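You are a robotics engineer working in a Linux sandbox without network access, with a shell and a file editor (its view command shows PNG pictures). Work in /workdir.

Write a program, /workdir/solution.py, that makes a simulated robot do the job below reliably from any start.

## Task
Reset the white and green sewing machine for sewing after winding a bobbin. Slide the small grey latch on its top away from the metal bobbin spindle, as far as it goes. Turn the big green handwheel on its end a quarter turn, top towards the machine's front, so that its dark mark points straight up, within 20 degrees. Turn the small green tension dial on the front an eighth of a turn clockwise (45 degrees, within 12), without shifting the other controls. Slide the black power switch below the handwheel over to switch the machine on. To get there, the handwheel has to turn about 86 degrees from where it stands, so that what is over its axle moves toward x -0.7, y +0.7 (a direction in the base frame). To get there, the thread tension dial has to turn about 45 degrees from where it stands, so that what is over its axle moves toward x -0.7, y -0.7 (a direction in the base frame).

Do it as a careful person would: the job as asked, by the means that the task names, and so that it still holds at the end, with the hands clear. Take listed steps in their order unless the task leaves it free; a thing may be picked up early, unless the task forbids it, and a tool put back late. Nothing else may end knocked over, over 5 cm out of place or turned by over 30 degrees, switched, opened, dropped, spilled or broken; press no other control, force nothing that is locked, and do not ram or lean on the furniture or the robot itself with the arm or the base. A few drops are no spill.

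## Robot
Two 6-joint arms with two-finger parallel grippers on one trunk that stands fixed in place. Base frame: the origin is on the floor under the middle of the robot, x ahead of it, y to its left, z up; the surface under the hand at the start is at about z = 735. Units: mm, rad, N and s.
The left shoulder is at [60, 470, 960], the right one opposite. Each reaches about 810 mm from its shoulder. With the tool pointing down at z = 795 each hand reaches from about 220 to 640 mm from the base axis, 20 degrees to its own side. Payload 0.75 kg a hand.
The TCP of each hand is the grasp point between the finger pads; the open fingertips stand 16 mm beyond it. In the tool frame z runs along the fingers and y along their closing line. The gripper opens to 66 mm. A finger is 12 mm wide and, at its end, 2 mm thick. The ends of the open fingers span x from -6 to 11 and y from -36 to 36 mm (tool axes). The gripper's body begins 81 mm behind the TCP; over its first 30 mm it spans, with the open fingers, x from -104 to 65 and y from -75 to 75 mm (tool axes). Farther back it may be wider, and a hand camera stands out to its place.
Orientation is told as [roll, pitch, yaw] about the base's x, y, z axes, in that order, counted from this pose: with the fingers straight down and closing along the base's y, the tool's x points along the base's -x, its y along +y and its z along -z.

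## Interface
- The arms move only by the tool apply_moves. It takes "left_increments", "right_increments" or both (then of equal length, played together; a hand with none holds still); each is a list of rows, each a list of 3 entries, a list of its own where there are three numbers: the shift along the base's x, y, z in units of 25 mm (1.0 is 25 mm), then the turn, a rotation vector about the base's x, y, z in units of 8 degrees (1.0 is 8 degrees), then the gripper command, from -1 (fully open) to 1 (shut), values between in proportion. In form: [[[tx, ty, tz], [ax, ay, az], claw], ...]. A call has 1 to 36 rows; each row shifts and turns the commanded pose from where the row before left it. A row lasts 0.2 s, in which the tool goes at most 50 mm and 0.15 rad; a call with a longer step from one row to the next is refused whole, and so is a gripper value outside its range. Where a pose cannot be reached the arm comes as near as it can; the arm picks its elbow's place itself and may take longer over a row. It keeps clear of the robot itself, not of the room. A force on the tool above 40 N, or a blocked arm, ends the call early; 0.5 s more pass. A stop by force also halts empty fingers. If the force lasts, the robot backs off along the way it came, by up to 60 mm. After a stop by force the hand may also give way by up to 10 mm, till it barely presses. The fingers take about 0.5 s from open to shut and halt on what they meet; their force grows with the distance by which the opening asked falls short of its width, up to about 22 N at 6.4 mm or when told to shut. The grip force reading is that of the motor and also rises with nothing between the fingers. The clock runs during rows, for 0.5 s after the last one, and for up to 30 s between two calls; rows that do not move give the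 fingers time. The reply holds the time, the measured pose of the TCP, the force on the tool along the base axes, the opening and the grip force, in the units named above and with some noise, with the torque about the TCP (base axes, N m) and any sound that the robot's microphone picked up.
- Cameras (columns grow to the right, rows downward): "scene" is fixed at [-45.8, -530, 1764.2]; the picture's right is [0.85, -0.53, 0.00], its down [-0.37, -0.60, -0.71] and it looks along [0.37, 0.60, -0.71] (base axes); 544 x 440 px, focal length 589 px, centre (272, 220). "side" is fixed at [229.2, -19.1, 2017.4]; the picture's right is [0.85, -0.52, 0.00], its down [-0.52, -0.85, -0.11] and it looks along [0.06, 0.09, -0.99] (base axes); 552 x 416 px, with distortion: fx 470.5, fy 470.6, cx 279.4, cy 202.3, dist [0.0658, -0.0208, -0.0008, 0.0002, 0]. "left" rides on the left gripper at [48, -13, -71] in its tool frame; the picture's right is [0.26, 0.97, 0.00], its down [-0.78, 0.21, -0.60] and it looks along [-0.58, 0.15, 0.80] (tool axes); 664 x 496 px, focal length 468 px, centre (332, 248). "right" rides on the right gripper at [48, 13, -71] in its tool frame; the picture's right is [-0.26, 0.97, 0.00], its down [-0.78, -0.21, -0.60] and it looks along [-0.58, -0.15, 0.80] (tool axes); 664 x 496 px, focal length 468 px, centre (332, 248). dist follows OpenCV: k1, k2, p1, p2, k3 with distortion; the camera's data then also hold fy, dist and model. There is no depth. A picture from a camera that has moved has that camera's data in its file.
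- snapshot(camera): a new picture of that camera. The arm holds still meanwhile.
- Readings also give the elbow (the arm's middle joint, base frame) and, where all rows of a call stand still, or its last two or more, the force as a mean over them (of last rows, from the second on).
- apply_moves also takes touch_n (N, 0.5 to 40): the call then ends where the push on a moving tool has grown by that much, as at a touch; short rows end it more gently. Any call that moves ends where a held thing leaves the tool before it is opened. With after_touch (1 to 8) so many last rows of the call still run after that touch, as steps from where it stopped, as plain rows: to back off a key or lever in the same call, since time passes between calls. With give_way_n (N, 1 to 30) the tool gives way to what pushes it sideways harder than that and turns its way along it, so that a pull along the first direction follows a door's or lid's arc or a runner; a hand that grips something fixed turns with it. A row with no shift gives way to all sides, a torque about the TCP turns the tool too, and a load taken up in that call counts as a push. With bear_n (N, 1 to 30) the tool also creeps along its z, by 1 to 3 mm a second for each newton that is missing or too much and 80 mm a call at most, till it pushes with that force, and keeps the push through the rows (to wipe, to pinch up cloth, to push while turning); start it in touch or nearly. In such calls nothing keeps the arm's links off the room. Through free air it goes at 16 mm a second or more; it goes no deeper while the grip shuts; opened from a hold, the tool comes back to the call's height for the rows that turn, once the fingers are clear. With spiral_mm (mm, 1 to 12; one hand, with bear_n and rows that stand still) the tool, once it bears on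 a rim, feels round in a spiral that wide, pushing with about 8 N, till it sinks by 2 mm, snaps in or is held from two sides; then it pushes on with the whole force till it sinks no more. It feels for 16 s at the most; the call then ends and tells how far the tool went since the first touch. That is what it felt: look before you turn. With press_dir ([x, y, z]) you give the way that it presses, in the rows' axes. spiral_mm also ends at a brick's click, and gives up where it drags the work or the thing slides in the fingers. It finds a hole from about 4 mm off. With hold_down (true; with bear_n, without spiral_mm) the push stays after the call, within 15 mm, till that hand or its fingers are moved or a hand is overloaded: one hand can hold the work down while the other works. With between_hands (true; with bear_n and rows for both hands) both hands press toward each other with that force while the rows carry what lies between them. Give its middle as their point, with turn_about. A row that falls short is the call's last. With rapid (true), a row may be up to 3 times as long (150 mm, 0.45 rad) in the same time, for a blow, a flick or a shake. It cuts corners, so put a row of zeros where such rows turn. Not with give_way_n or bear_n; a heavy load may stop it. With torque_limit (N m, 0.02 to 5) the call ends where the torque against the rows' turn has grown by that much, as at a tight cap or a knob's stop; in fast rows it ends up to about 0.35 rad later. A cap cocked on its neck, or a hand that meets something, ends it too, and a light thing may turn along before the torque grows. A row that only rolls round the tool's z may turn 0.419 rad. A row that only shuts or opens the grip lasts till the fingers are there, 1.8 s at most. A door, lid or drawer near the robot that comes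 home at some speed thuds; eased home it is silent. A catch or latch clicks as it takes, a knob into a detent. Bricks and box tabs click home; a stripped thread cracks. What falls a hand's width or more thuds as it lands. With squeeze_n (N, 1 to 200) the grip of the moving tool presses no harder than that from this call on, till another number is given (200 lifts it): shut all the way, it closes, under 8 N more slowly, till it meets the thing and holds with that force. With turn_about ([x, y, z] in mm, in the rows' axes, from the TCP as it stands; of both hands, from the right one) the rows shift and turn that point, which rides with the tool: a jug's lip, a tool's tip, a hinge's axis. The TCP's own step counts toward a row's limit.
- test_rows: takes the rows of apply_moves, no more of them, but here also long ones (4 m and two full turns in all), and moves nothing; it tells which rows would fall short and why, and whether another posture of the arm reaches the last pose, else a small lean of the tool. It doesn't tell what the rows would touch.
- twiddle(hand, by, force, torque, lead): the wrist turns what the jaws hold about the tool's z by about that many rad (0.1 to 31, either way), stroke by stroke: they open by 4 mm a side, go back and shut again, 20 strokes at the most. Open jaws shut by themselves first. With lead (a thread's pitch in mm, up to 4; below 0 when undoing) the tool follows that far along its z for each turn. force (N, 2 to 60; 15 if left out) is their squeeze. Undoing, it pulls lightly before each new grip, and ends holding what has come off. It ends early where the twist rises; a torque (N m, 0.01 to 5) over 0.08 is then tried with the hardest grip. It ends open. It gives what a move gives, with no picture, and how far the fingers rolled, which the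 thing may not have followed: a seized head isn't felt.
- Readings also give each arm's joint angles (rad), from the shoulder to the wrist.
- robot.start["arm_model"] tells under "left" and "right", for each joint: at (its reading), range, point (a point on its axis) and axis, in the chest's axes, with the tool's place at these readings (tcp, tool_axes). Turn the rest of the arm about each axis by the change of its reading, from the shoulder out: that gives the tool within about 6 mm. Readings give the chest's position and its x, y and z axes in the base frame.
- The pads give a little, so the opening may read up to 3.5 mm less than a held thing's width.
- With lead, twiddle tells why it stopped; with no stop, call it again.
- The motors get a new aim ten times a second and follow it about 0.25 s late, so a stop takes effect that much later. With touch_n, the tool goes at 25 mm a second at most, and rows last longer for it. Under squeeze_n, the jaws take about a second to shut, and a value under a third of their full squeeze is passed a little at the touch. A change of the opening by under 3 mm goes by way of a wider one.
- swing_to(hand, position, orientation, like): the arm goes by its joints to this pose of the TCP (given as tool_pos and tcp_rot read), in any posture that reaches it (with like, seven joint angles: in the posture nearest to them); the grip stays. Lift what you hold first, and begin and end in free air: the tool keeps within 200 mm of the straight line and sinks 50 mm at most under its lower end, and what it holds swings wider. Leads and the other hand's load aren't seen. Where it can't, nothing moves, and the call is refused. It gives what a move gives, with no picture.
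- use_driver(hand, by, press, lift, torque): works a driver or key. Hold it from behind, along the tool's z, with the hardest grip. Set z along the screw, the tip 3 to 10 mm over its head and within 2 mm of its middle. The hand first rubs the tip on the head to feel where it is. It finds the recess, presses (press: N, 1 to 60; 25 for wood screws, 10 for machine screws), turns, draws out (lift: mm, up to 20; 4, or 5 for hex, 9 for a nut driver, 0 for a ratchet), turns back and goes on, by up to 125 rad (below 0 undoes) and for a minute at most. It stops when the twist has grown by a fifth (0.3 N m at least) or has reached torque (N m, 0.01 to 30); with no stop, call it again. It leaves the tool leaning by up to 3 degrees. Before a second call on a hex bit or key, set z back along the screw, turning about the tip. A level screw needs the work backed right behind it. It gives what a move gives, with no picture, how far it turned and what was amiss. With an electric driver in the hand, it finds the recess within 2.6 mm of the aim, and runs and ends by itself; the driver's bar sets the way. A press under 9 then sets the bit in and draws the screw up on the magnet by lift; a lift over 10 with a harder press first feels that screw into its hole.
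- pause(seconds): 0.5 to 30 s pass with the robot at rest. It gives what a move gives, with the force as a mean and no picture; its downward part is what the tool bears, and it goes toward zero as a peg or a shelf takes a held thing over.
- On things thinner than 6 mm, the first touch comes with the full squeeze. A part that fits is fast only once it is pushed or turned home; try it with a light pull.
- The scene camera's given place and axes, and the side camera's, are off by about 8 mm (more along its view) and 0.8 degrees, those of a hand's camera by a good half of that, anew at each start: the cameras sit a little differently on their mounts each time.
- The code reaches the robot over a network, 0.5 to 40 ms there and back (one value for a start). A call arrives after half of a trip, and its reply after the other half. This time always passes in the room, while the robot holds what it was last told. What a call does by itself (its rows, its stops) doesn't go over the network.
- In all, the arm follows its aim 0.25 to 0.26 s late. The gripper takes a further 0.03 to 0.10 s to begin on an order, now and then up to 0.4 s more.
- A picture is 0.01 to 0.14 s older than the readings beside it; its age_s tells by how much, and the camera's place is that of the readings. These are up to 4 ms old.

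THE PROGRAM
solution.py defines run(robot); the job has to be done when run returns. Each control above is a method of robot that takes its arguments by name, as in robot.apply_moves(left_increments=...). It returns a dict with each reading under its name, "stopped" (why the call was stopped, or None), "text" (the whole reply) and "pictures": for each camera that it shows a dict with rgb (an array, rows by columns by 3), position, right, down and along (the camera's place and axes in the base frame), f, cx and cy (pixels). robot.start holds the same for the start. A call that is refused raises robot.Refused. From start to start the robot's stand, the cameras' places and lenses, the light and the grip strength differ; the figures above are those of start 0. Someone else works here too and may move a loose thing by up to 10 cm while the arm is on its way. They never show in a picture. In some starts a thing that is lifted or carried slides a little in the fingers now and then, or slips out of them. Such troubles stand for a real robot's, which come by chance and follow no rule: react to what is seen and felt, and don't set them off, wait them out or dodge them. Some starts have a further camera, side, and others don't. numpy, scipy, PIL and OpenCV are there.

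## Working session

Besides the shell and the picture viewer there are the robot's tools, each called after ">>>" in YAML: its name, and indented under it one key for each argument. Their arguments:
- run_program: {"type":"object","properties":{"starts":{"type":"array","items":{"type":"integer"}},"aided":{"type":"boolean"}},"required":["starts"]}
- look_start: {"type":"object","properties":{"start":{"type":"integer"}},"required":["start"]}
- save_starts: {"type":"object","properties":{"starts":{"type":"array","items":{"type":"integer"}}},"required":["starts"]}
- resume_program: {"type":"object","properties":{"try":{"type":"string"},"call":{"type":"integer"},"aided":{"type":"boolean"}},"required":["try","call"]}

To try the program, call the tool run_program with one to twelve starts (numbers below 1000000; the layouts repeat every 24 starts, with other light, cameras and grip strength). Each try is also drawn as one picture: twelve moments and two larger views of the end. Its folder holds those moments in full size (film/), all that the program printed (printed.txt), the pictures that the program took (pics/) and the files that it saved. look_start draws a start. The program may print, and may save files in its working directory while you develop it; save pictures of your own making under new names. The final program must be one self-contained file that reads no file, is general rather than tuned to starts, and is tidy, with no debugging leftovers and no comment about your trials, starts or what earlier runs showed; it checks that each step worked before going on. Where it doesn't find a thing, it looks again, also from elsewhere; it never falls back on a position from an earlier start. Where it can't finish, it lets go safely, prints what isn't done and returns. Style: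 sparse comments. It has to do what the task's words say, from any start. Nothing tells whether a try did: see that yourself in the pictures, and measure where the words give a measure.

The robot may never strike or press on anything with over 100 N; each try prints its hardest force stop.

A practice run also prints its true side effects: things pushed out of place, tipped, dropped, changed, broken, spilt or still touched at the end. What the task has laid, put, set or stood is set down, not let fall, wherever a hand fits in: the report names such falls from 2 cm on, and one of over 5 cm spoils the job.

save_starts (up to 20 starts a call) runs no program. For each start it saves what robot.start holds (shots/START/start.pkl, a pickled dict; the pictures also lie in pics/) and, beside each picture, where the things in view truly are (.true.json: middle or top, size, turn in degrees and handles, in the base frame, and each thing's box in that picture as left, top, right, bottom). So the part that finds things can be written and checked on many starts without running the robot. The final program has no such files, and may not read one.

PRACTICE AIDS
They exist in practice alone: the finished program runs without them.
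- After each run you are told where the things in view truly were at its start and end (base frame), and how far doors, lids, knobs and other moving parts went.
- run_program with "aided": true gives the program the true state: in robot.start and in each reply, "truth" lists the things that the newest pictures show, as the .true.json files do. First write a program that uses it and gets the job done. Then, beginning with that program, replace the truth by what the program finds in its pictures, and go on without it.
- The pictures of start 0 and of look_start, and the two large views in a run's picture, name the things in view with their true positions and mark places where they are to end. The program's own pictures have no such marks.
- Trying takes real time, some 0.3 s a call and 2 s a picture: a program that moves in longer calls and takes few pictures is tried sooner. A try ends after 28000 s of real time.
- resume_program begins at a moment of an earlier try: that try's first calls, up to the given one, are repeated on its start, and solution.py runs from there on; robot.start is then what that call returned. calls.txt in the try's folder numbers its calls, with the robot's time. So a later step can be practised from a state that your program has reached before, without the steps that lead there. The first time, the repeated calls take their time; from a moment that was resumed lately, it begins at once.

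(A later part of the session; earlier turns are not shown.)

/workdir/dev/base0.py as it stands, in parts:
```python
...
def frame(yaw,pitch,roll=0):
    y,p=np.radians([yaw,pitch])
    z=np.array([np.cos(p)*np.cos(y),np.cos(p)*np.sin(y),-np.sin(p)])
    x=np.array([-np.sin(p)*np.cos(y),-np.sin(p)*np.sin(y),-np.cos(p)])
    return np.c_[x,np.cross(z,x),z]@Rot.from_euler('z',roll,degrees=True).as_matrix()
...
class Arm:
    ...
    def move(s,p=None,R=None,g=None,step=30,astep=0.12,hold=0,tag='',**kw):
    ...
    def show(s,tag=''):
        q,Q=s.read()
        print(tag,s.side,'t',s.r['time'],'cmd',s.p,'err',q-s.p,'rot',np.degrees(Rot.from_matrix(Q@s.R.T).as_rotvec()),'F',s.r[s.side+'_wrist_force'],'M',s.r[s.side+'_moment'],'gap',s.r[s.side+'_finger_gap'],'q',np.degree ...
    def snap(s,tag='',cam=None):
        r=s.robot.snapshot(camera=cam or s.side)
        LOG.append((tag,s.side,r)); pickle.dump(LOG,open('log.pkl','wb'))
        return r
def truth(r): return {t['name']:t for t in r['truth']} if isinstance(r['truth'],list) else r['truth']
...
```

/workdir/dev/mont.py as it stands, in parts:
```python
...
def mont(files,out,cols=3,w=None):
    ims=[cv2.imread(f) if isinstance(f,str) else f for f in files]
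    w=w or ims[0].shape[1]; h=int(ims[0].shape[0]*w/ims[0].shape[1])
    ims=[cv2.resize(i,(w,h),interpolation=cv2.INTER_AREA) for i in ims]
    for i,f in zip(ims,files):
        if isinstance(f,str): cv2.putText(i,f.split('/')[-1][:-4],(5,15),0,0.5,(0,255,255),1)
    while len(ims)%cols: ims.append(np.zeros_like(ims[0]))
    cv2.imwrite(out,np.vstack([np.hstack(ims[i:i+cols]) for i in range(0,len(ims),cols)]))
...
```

View /workdir/pics/a.png

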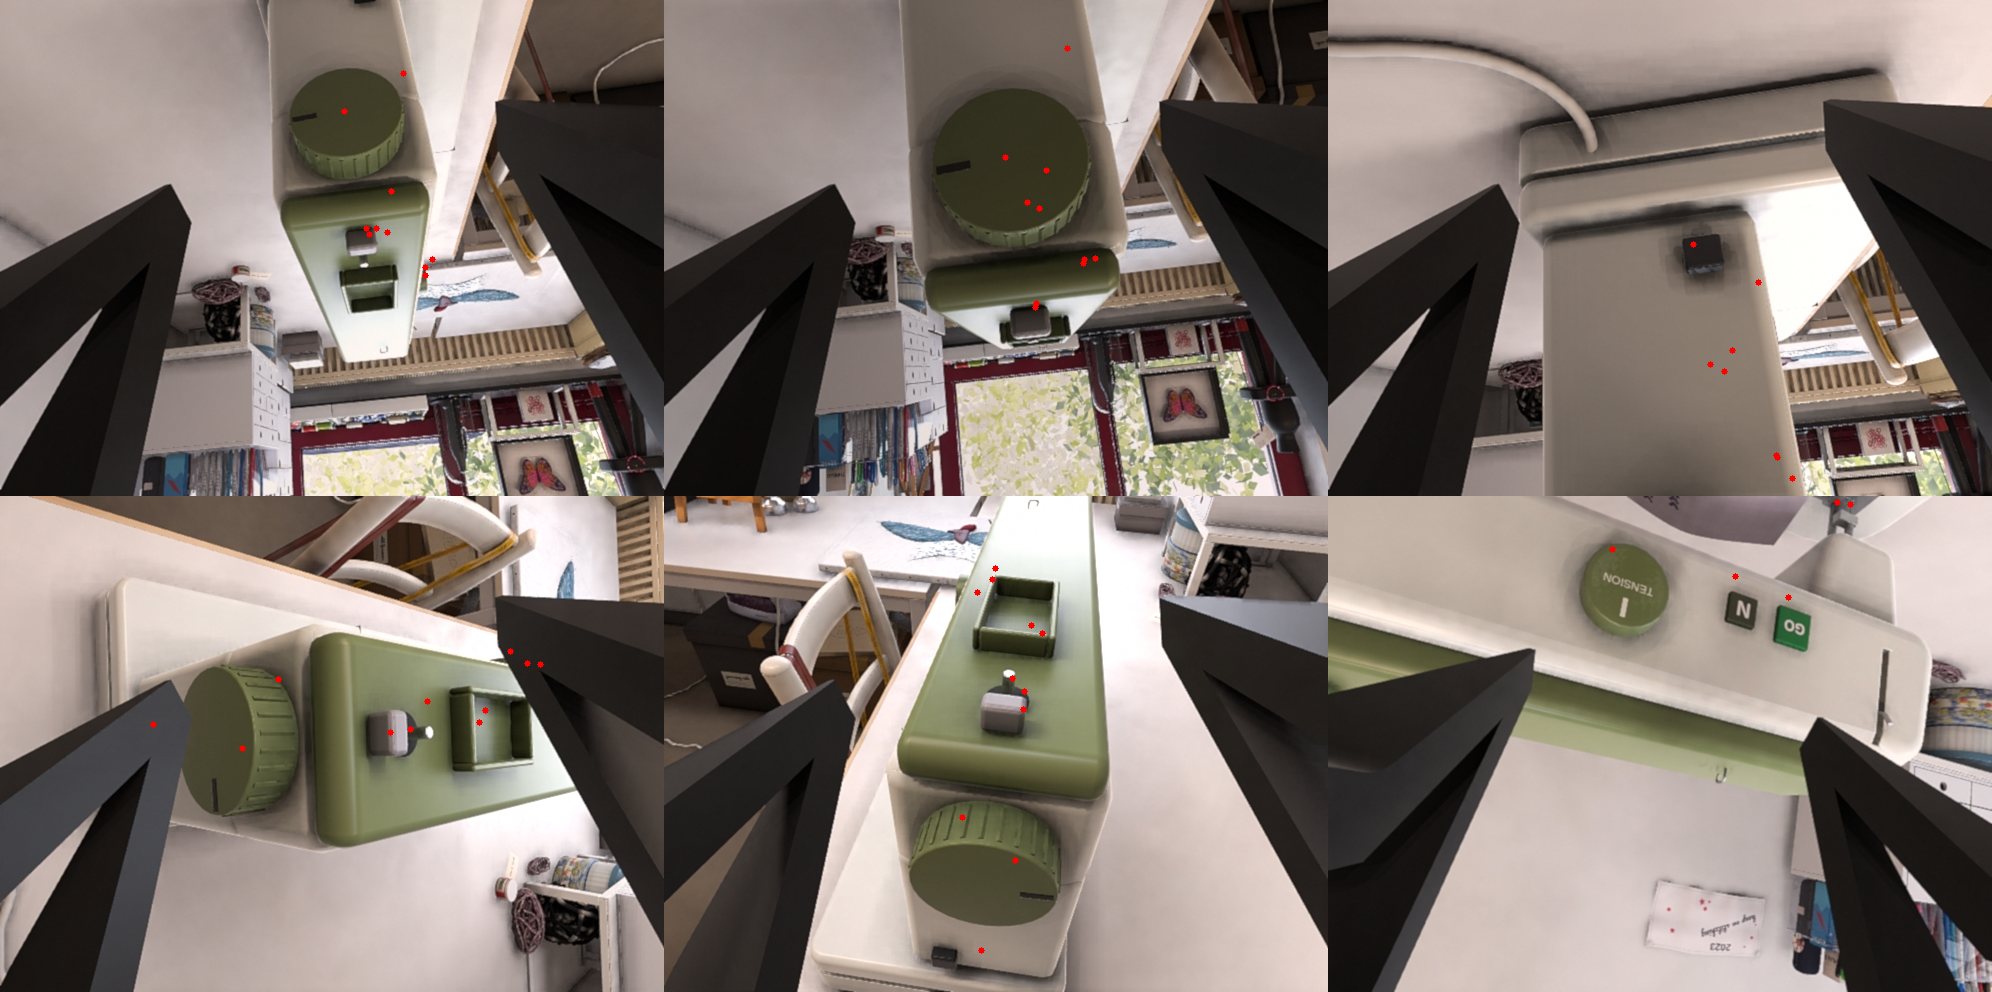

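```bash
cd /workdir; cat > dev/t2.py <<'E'
import pickle,numpy as np,cv2,sys
LOG={t:r['pictures'][list(r['pictures'])[0]] for t,s,r in pickle.load(open('runs/004_start0/log.pkl','rb'))}
def z(t,x0,y0,w,h,k,g=1.0):
    im=cv2.cvtColor(LOG[t]['rgb'],cv2.COLOR_RGB2BGR)[y0:y0+h,x0:x0+w]
    im=(255*(im/255.)**g).astype(np.uint8)
    return cv2.resize(im,None,fx=k,fy=k,interpolation=cv2.INTER_CUBIC)
a=z('r7',170,120,300,240,3,.8); b=z('r5',320,190,100,120,6,.6); c=z('r6',180,120,300,240,3,.8); d=z('l3',290,40,100,120,6,.8)
cv2.imwrite('pics/a.png',np.vstack([np.hstack([a,b]),np.hstack([c,d])]))
E
python3 dev/t2.py
```

```text
(no output)
```

View /workdir/pics/a.png

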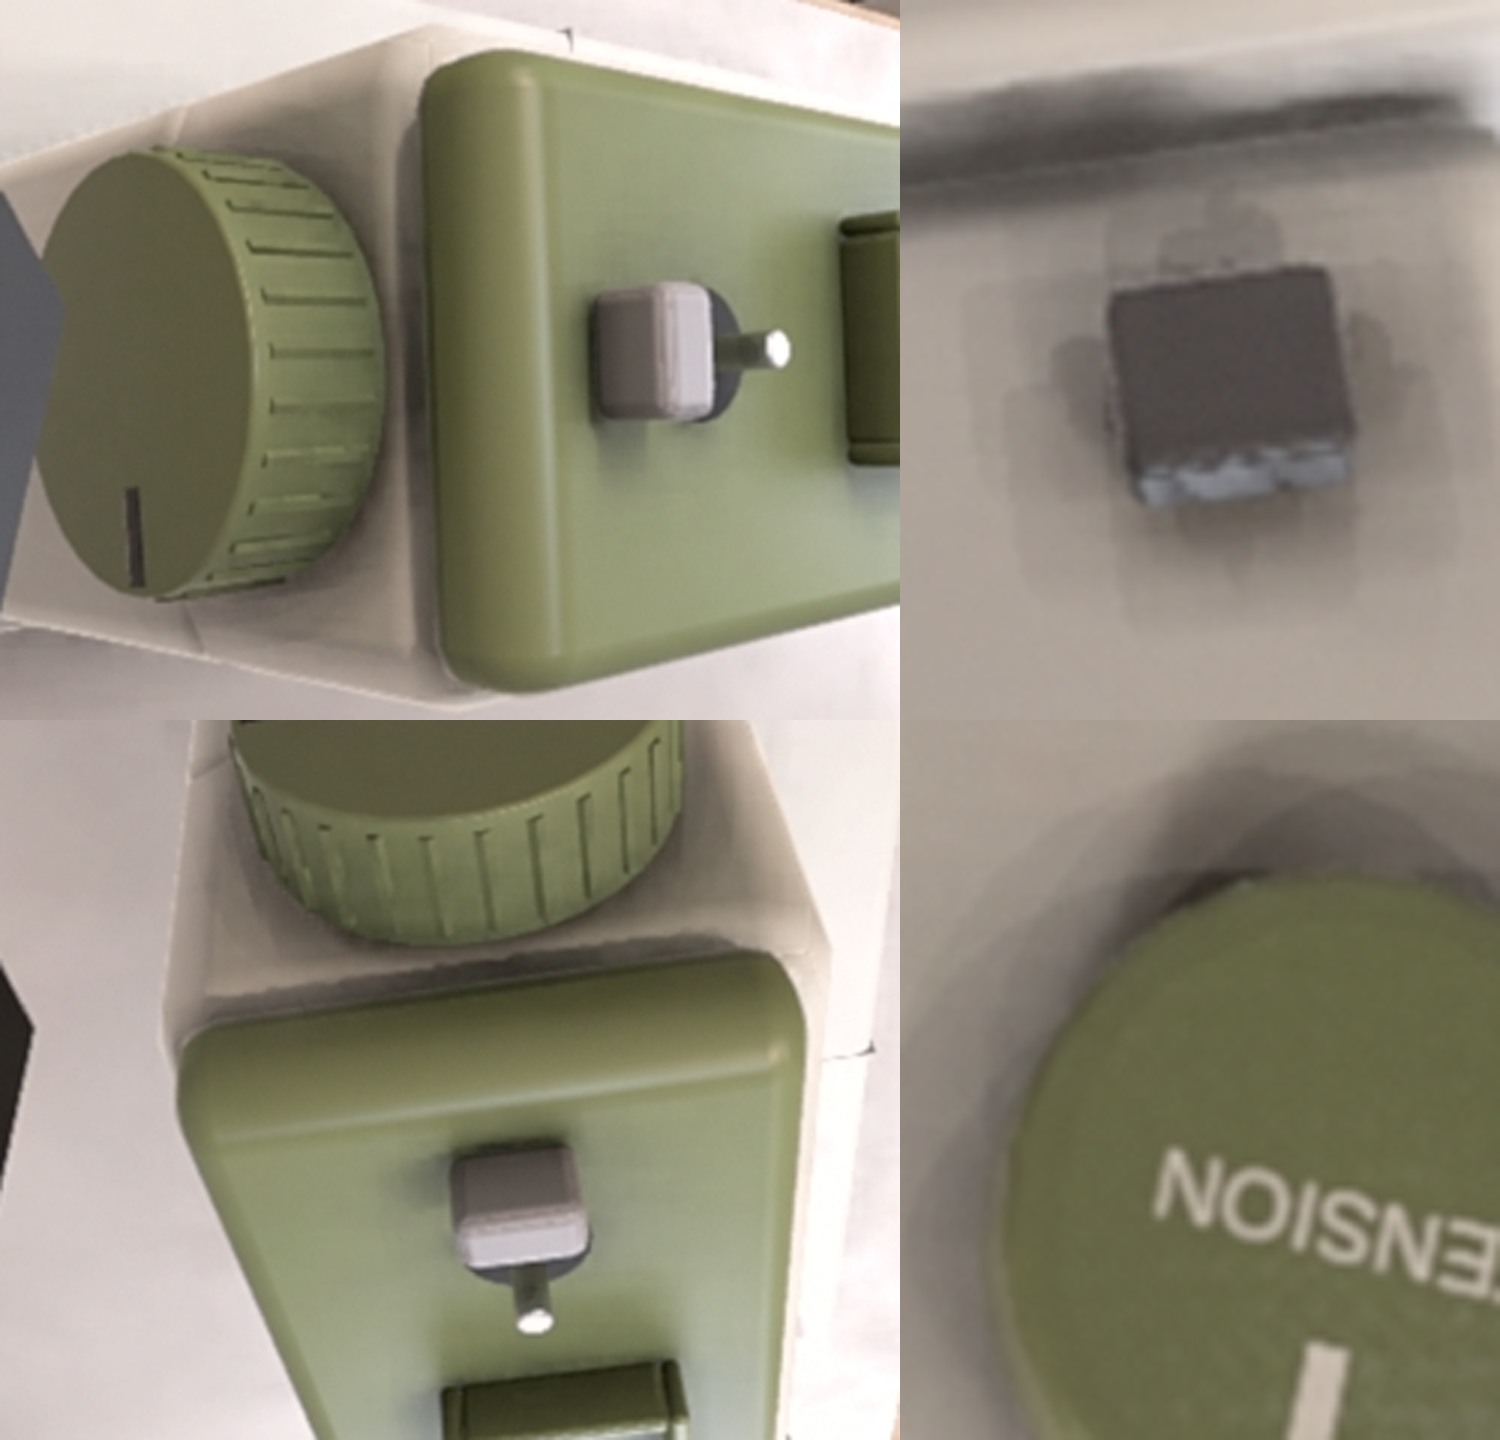

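```bash
cd /workdir; cat > dev/t3.py <<'E'
import pickle,numpy as np,cv2,sys
from scipy.spatial.transform import Rotation as Rot
sys.path.insert(0,'dev'); from mont import mont
np.set_printoptions(precision=2,suppress=True,linewidth=170)
R0=np.diag([-1.,1,-1]); ims=[]
for s in range(40):
    d=pickle.load(open(f'shots/{s}/start.pkl','rb')); o=[]
    for c,p in d['pictures'].items():
        o.append(f"{c[:2]} {p['rgb'].shape[1]}x{p['rgb'].shape[0]} f{p['f']:.0f} {p.get('model','')[:4]}")
    p=d['pictures']['right']; R=Rot.from_euler('xyz',d['right_tcp_rot']).as_matrix()@R0
    if s<22: print(s,'|'.join(o),R.T@(p['position']-d['right_tool_pos']),R.T@p['along'])
    if s<16: ims.append(cv2.cvtColor(p['rgb'],cv2.COLOR_RGB2BGR))
mont(ims,'pics/a.png',4,420)
print({p.get('model') for s in range(40) for p in pickle.load(open(f'shots/{s}/start.pkl','rb'))['pictures'].values()})
E
python3 dev/t3.py
```

```text
0 sc 544x440 f589 |ri 664x496 f468 |le 664x496 f468 |si 552x416 f470 radi [ 47.71  13.27 -70.69] [-0.58 -0.15  0.8 ]
1 sc 544x440 f604 |ri 664x496 f468 |le 664x496 f468 |si 552x416 f414 radi [ 47.53  12.85 -70.89] [-0.58 -0.15  0.8 ]
2 sc 544x440 f558 |ri 664x496 f468 |le 664x496 f468 |si 552x416 f504 radi [ 47.99  12.02 -70.89] [-0.58 -0.15  0.8 ]
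3 sc 544x440 f561 |ri 664x496 f468 |le 664x496 f468 |si 552x416 f563 radi [ 47.62  12.71 -71.04] [-0.58 -0.15  0.8 ]
4 sc 544x440 f604 |ri 664x496 f468 |le 664x496 f468 |si 552x416 f410 radi [ 48.43  12.95 -70.98] [-0.58 -0.15  0.8 ]
5 sc 544x440 f507 |ri 664x496 f468 |le 664x496 f468 |si 552x416 f563 radi [ 47.41  12.47 -70.89] [-0.58 -0.15  0.8 ]
6 sc 544x440 f576 |ri 664x496 f468 |le 664x496 f468 |si 552x416 f563 radi [ 48.75  12.55 -70.79] [-0.58 -0.15  0.8 ]
7 sc 544x440 f556 |ri 664x496 f468 |le 664x496 f468 |si 552x416 f415 radi [ 48.6   12.65 -70.94] [-0.58 -0.15  0.8 ]
8 sc 544x440 f579 |ri 664x496 f468 |le 664x496 f468 |si 552x416 f563 radi [ 47.29  12.2  -70.54] [-0.58 -0.15  0.8 ]
9 sc 544x440 f542 |ri 664x496 f468 |le 664x496 f468 |si 552x416 f563 radi [ 48.02  11.78 -70.74] [-0.58 -0.15  0.8 ]
10 sc 544x440 f604 |ri 664x496 f468 |le 664x496 f468 |si 552x416 f476 radi [ 48.44  13.4  -70.64] [-0.58 -0.15  0.8 ]
11 sc 544x440 f604 |ri 664x496 f468 |le 664x496 f468 |si 552x416 f495 radi [ 48.28  12.55 -70.63] [-0.58 -0.15  0.8 ]
12 sc 544x440 f601 |ri 664x496 f468 |le 664x496 f468 |si 552x416 f563 radi [ 48.69  12.7  -70.43] [-0.58 -0.15  0.8 ]
13 sc 544x440 f557 |ri 664x496 f468 |le 664x496 f468 |si 552x416 f472 radi [ 47.43  12.64 -71.04] [-0.58 -0.15  0.8 ]
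14 sc 544x440 f576 |ri 664x496 f468 |le 664x496 f468 |si 552x416 f563 radi [ 48.45  12.05 -70.84] [-0.58 -0.15  0.8 ]
15 sc 544x440 f603 |ri 664x496 f468 |le 664x496 f468 |si 552x416 f466 radi [ 48.23  12.96 -70.39] [-0.58 -0.15  0.8 ]
16 sc 544x440 f556 |ri 664x496 f468 |le 664x496 f468 |si 552x416 f501 radi [ 48.38  13.07 -70.45] [-0.58 -0.15  0.8 ]
17 sc 544x440 f473 |ri 664x496 f468 |le 664x496 f468 |si 552x416 f488 radi [ 48.33  13.05 -70.79] [-0.58 -0.15  0.8 ]
18 sc 544x440 f590 |ri 664x496 f468 |le 664x496 f468 |si 552x416 f563 radi [ 48.3   12.2  -70.96] [-0.58 -0.15  0.8 ]
19 sc 544x440 f546 |ri 664x496 f468 |le 664x496 f468 |si 552x416 f563 radi [ 48.79  13.11 -70.78] [-0.58 -0.15  0.8 ]
20 sc 544x440 f604 |ri 664x496 f468 |le 664x496 f468 |si 552x416 f510 radi [ 48.25  13.16 -70.94] [-0.58 -0.15  0.8 ]
21 sc 544x440 f604 |ri 664x496 f468 |le 664x496 f468 |si 552x416 f516 radi [ 47.95  12.85 -70.84] [-0.58 -0.15  0.8 ]
{None, 'radial'}
```

View /workdir/pics/a.png

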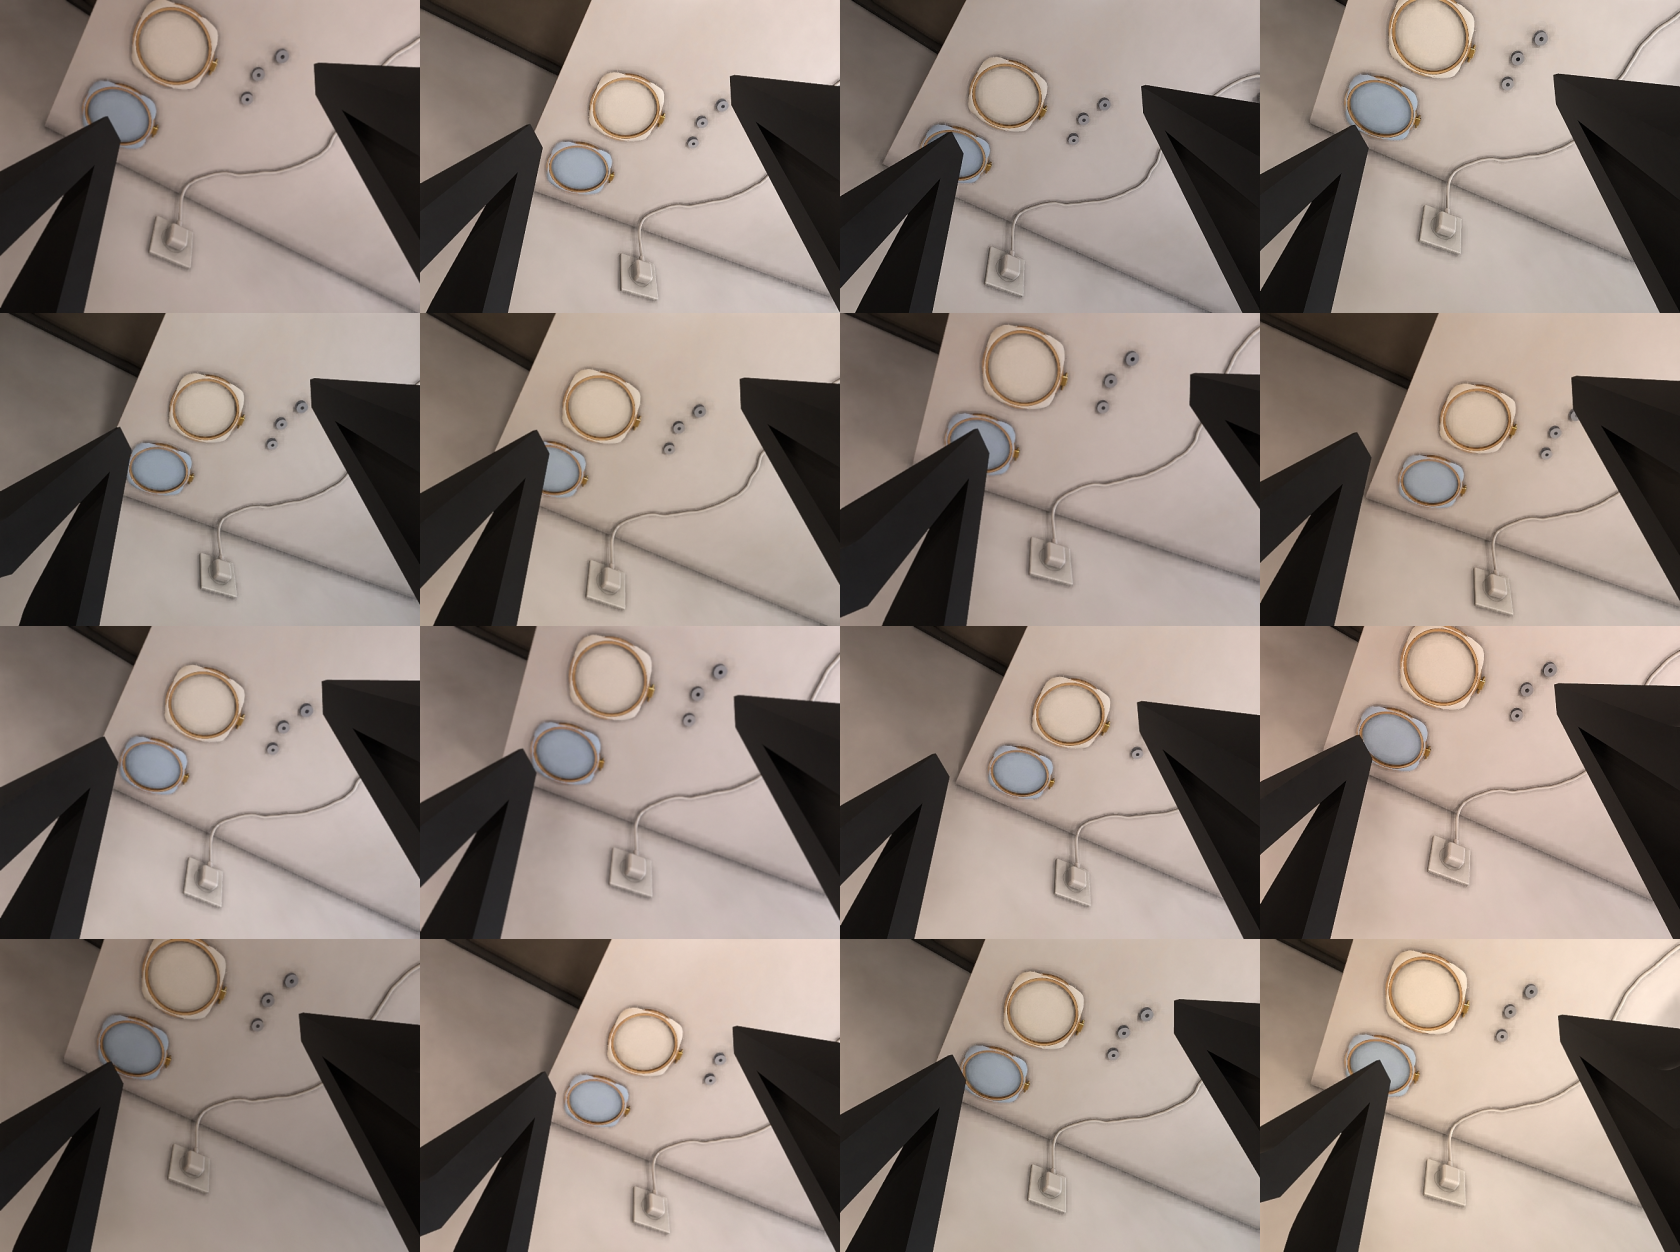

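```bash
cd /workdir; cat > dev/kin.py <<'E'
from scipy.optimize import least_squares
def pose(p,R):
    T=np.eye(4); T[:3,:3]=R; T[:3,3]=p; return T
class Kin:
    def __init__(s,start,side):
        m=start['arm_model'][side]
        s.at,s.axis,s.point,s.lim=(np.array(m[k],float) for k in('at','axis','point','range'))
        s.T0=pose(m['tcp'],Rot.from_matrix(np.array(m['tool_axes']).T).as_matrix())
        s.chest=pose(start['chest position'],np.array(start['chest axes']).T)
        s.free=s.lim[:,1]>s.lim[:,0]
    def fk(s,q):
        T=s.chest
        for a,p,d in zip(s.axis,s.point,q-s.at):
            R=Rot.from_rotvec(a*d).as_matrix(); T=T@pose(p-R@p,R)
        return T@s.T0
    def ik(s,T,seed):
        def full(x):
            q=np.zeros(len(s.at)); q[s.free]=x; return q
        def res(x):
            F=s.fk(full(x))
            return np.r_[F[:3,3]-T[:3,3],200*Rot.from_matrix(F[:3,:3]@T[:3,:3].T).as_rotvec()]
        lo,hi=s.lim[s.free].T
        r=least_squares(res,np.clip(np.array(seed)[s.free],lo+.05,hi-.05),bounds=(lo+.02,hi-.02))
        return full(r.x),np.linalg.norm(r.fun)
E
cat dev/base0.py dev/kin.py > dev/t4.py; cat >> dev/t4.py <<'E'
st=pickle.load(open('shots/0/start.pkl','rb')); K={s:Kin(st,s) for s in('left','right')}
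for L in ([430,-30,1027],[501,-30,1027],[536,6,1027]):
    P=lambda u,n,z:np.array(L)+u*U+n*N+z*Z
    print(L)
    for nm,side,p,R,w in [('latch45','right',P(-8,0,8),frame(45,45),1),('latch55','right',P(-8,0,8),frame(45,55),1),('latchview','right',P(-60,0,60),frame(45,55),1),
      ('wheel0','right',P(-55,0,-70),frame(45,0),-1),('wheel0far','right',P(-130,0,-70),frame(45,0),-1),('wheel0r90','right',P(-55,0,-70),frame(45,0,-90),-1),
      ('sw15','right',P(-38,26,-203),frame(45,15),-1),('sw15far','right',P(-120,26,-180),frame(45,15),-1),('sw30','right',P(-38,26,-200),frame(45,30),-1),
      ('dial0','left',P(254,74,-66),frame(-45,0),-1),('dial0far','left',P(254,150,-66),frame(-45,0),-1),('dial10','left',P(254,74,-66),frame(-45,10),-1)]:
        q,e=K[side].ik(pose(p,R),[.6,0,0,1.8,0,w*.8,0]); print('  ',nm,np.degrees(q),round(e,1))
E
python3 dev/t4.py
```

```text
[430, -30, 1027]
   latch45 [51.7 14.4  0.  87.  -8.4 34.1 11.7] 0.0
   latch55 [51.3 19.   0.  75.8 -4.7 50.4  8.1] 0.0
   latchview [52.1  8.1  0.  81.4 -4.9 55.8  8.6] 0.0
   wheel0 [ 53.9  22.3   0.  127.   10.3 -59.7  -5.3] 0.0
   wheel0far [ 56.5  14.8   0.  142.9  12.4 -68.2  -4.7] 0.0
   wheel0r90 [ 53.9  22.3   0.  127.   10.4 -59.7 -95.3] 0.0
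   sw15 [ 57.5  39.5   0.  118.3  15.1 -53.4  -5.9] 0.0
   sw15far [ 61.2  29.8   0.  136.7  17.8 -62.1  -4.3] 0.0
   sw30 [ 56.8  32.4   0.  115.7  21.3 -29.2 -12.9] 0.0
   dial0 [ 19.6  27.9   0.  114.1 -31.1 -56.1  18.5] 0.0
   dial0far [ 13.6  20.3   0.  129.5 -35.3 -64.6  16.8] 0.0
   dial10 [ 19.8  23.2   0.  113.  -38.8 -42.1  26.1] 0.0
[501, -30, 1027]
   latch45 [44.9 23.8  0.  72.6  0.1 38.5 -0.2] 0.0
   latch55 [44.9 29.8  0.  58.7  0.  56.5 -0.1] 0.0
   latchview [44.9 18.   0.  67.4  0.  59.6 -0.1] 0.0
   wheel0 [ 44.9  27.4   0.  116.4  -0.1 -53.7   0. ] 0.0
   wheel0far [ 44.9  19.3   0.  133.3  -0.1 -62.6   0. ] 0.0
   wheel0r90 [ 44.9  27.4   0.  116.3  -0.  -53.8 -90. ] 0.0
   sw15 [ 48.7  43.    0.  108.1   5.  -46.2  -2.5] 0.0
   sw15far [ 49.7  32.4   0.  128.1   5.5 -55.5  -1.9] 0.0
   sw30 [ 48.5  37.1   0.  105.    8.1 -22.1  -5.8] 0.0
   dial0 [ 16.5  36.4   0.   96.6 -38.5 -50.   27. ] 0.0
   dial0far [ 11.1  28.2   0.  113.5 -40.7 -59.   23.8] 0.0
   dial10 [ 16.7  32.6   0.   95.5 -49.6 -37.8  37.5] 0.0
[536, 6, 1027]
   latch45 [45.  35.9  0.  52.5 -0.  46.6 -0. ] 0.0
   latch55 [45.  47.6  0.  26.9 -0.  70.6 -0. ] 0.0
   latchview [45.  31.   0.  46.6 -0.  67.4 -0. ] 0.0
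   wheel0 [ 45.   33.4   0.  103.8   0.  -47.2  -0.1] 0.0
   wheel0far [ 45.   24.6   0.  122.1   0.  -56.7  -0.1] 0.0
   wheel0r90 [ 45.   33.4   0.  103.8   0.1 -47.3 -90.1] 0.0
   sw15 [ 48.4  48.1   0.   95.    5.3 -38.2  -3.3] 0.0
   sw15far [ 49.2  36.3   0.  116.8   5.4 -48.2  -2.6] 0.0
   sw30 [ 48.2  43.3   0.   91.2  11.1 -14.7  -9.2] 0.0
   dial0 [ 11.1  40.1   0.   89.3 -46.7 -50.   34.2] 0.0
   dial0far [  5.2  31.8   0.  106.1 -48.4 -59.   30. ] 0.0
   dial10 [ 11.3  36.4   0.   88.1 -59.6 -39.3  46.1] 0.0
```

```bash
cd /workdir; cat >> dev/base0.py <<'E'
def swing(a,K,p,R,w):
    q0=np.array(a.r[a.side+'_joint angles']); q0[5]=w*.8; q0[4]=0; q0[6]=0
    q,e=K.ik(pose(p,R),q0)
    a.r=a.robot.swing_to(hand=a.side,position=list(p),orientation=list(Rot.from_matrix(R@R0).as_euler('xyz')),like=list(q))
    a.p,a.R=np.array(p),R; a.show('swing'); print(a.r['text'][:200].split('left_tool')[0])
E
cat dev/base0.py dev/kin.py > solution.py; cat >> solution.py <<'E'
def run(robot):
    T=truth(robot.start)
    L=np.array(T['bobbin winder latch']['centre'])
    P=lambda u,n,z:L+u*U+n*N+z*Z
    a=Arm(robot,'right'); b=Arm(robot,'left'); Ka,Kb=Kin(robot.start,'right'),Kin(robot.start,'left')
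    def v(a,p,R,tag,**k):
        a.move(p,R,hold=1,tag=tag,**k); r=a.snap(tag); r['read']=a.r; r['cmd']=(a.p,a.R)
    v(a,None,None,'open'); v(a,None,None,'half',g=0.); v(b,None,None,'open'); v(b,None,None,'half',g=0.)
    v(a,P(-200,0,100),frame(46,60),'far',g=-1)
    v(a,P(-100,0,90),frame(45,55),'la1')
    v(a,P(-60,0,55),frame(45,50),'la2')
    v(a,P(-30,0,30),frame(45,50),'la3')
    v(a,P(-18,0,20),frame(45,50),'la4')
    a.move(P(-60,0,55),frame(45,50)); a.move(P(-130,0,60),frame(45,50))
    swing(a,Ka,P(-150,0,-80),frame(45,10),-1)
    v(a,None,None,'wh1')
    v(a,P(-115,0,-70),frame(45,0),'wh2')
    v(a,P(-85,0,-70),frame(45,0),'wh3')
    v(a,P(-85,0,-70),frame(45,0,45),'wh4')
    v(a,P(-85,0,-70),frame(45,0,-45),'wh5')
    v(a,P(-120,26,-185),frame(45,20),'sw1')
    v(a,P(-85,26,-193),frame(45,20),'sw2')
    v(a,P(-65,26,-198),frame(45,20),'sw3')
    a.move(P(-120,26,-185),frame(45,20))
    v(b,P(254,220,100),frame(-35,60),'dfar',g=-1)
    swing(b,Kb,P(254,170,-50),frame(-45,10),-1)
    v(b,None,None,'di1')
    v(b,P(254,130,-60),frame(-45,5),'di2')
    v(b,P(254,105,-66),frame(-45,0),'di3')
    v(b,P(254,105,-66),frame(-45,0,-60),'di4')
    b.snap('scene','scene')
E
```

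```text
(no output)
```

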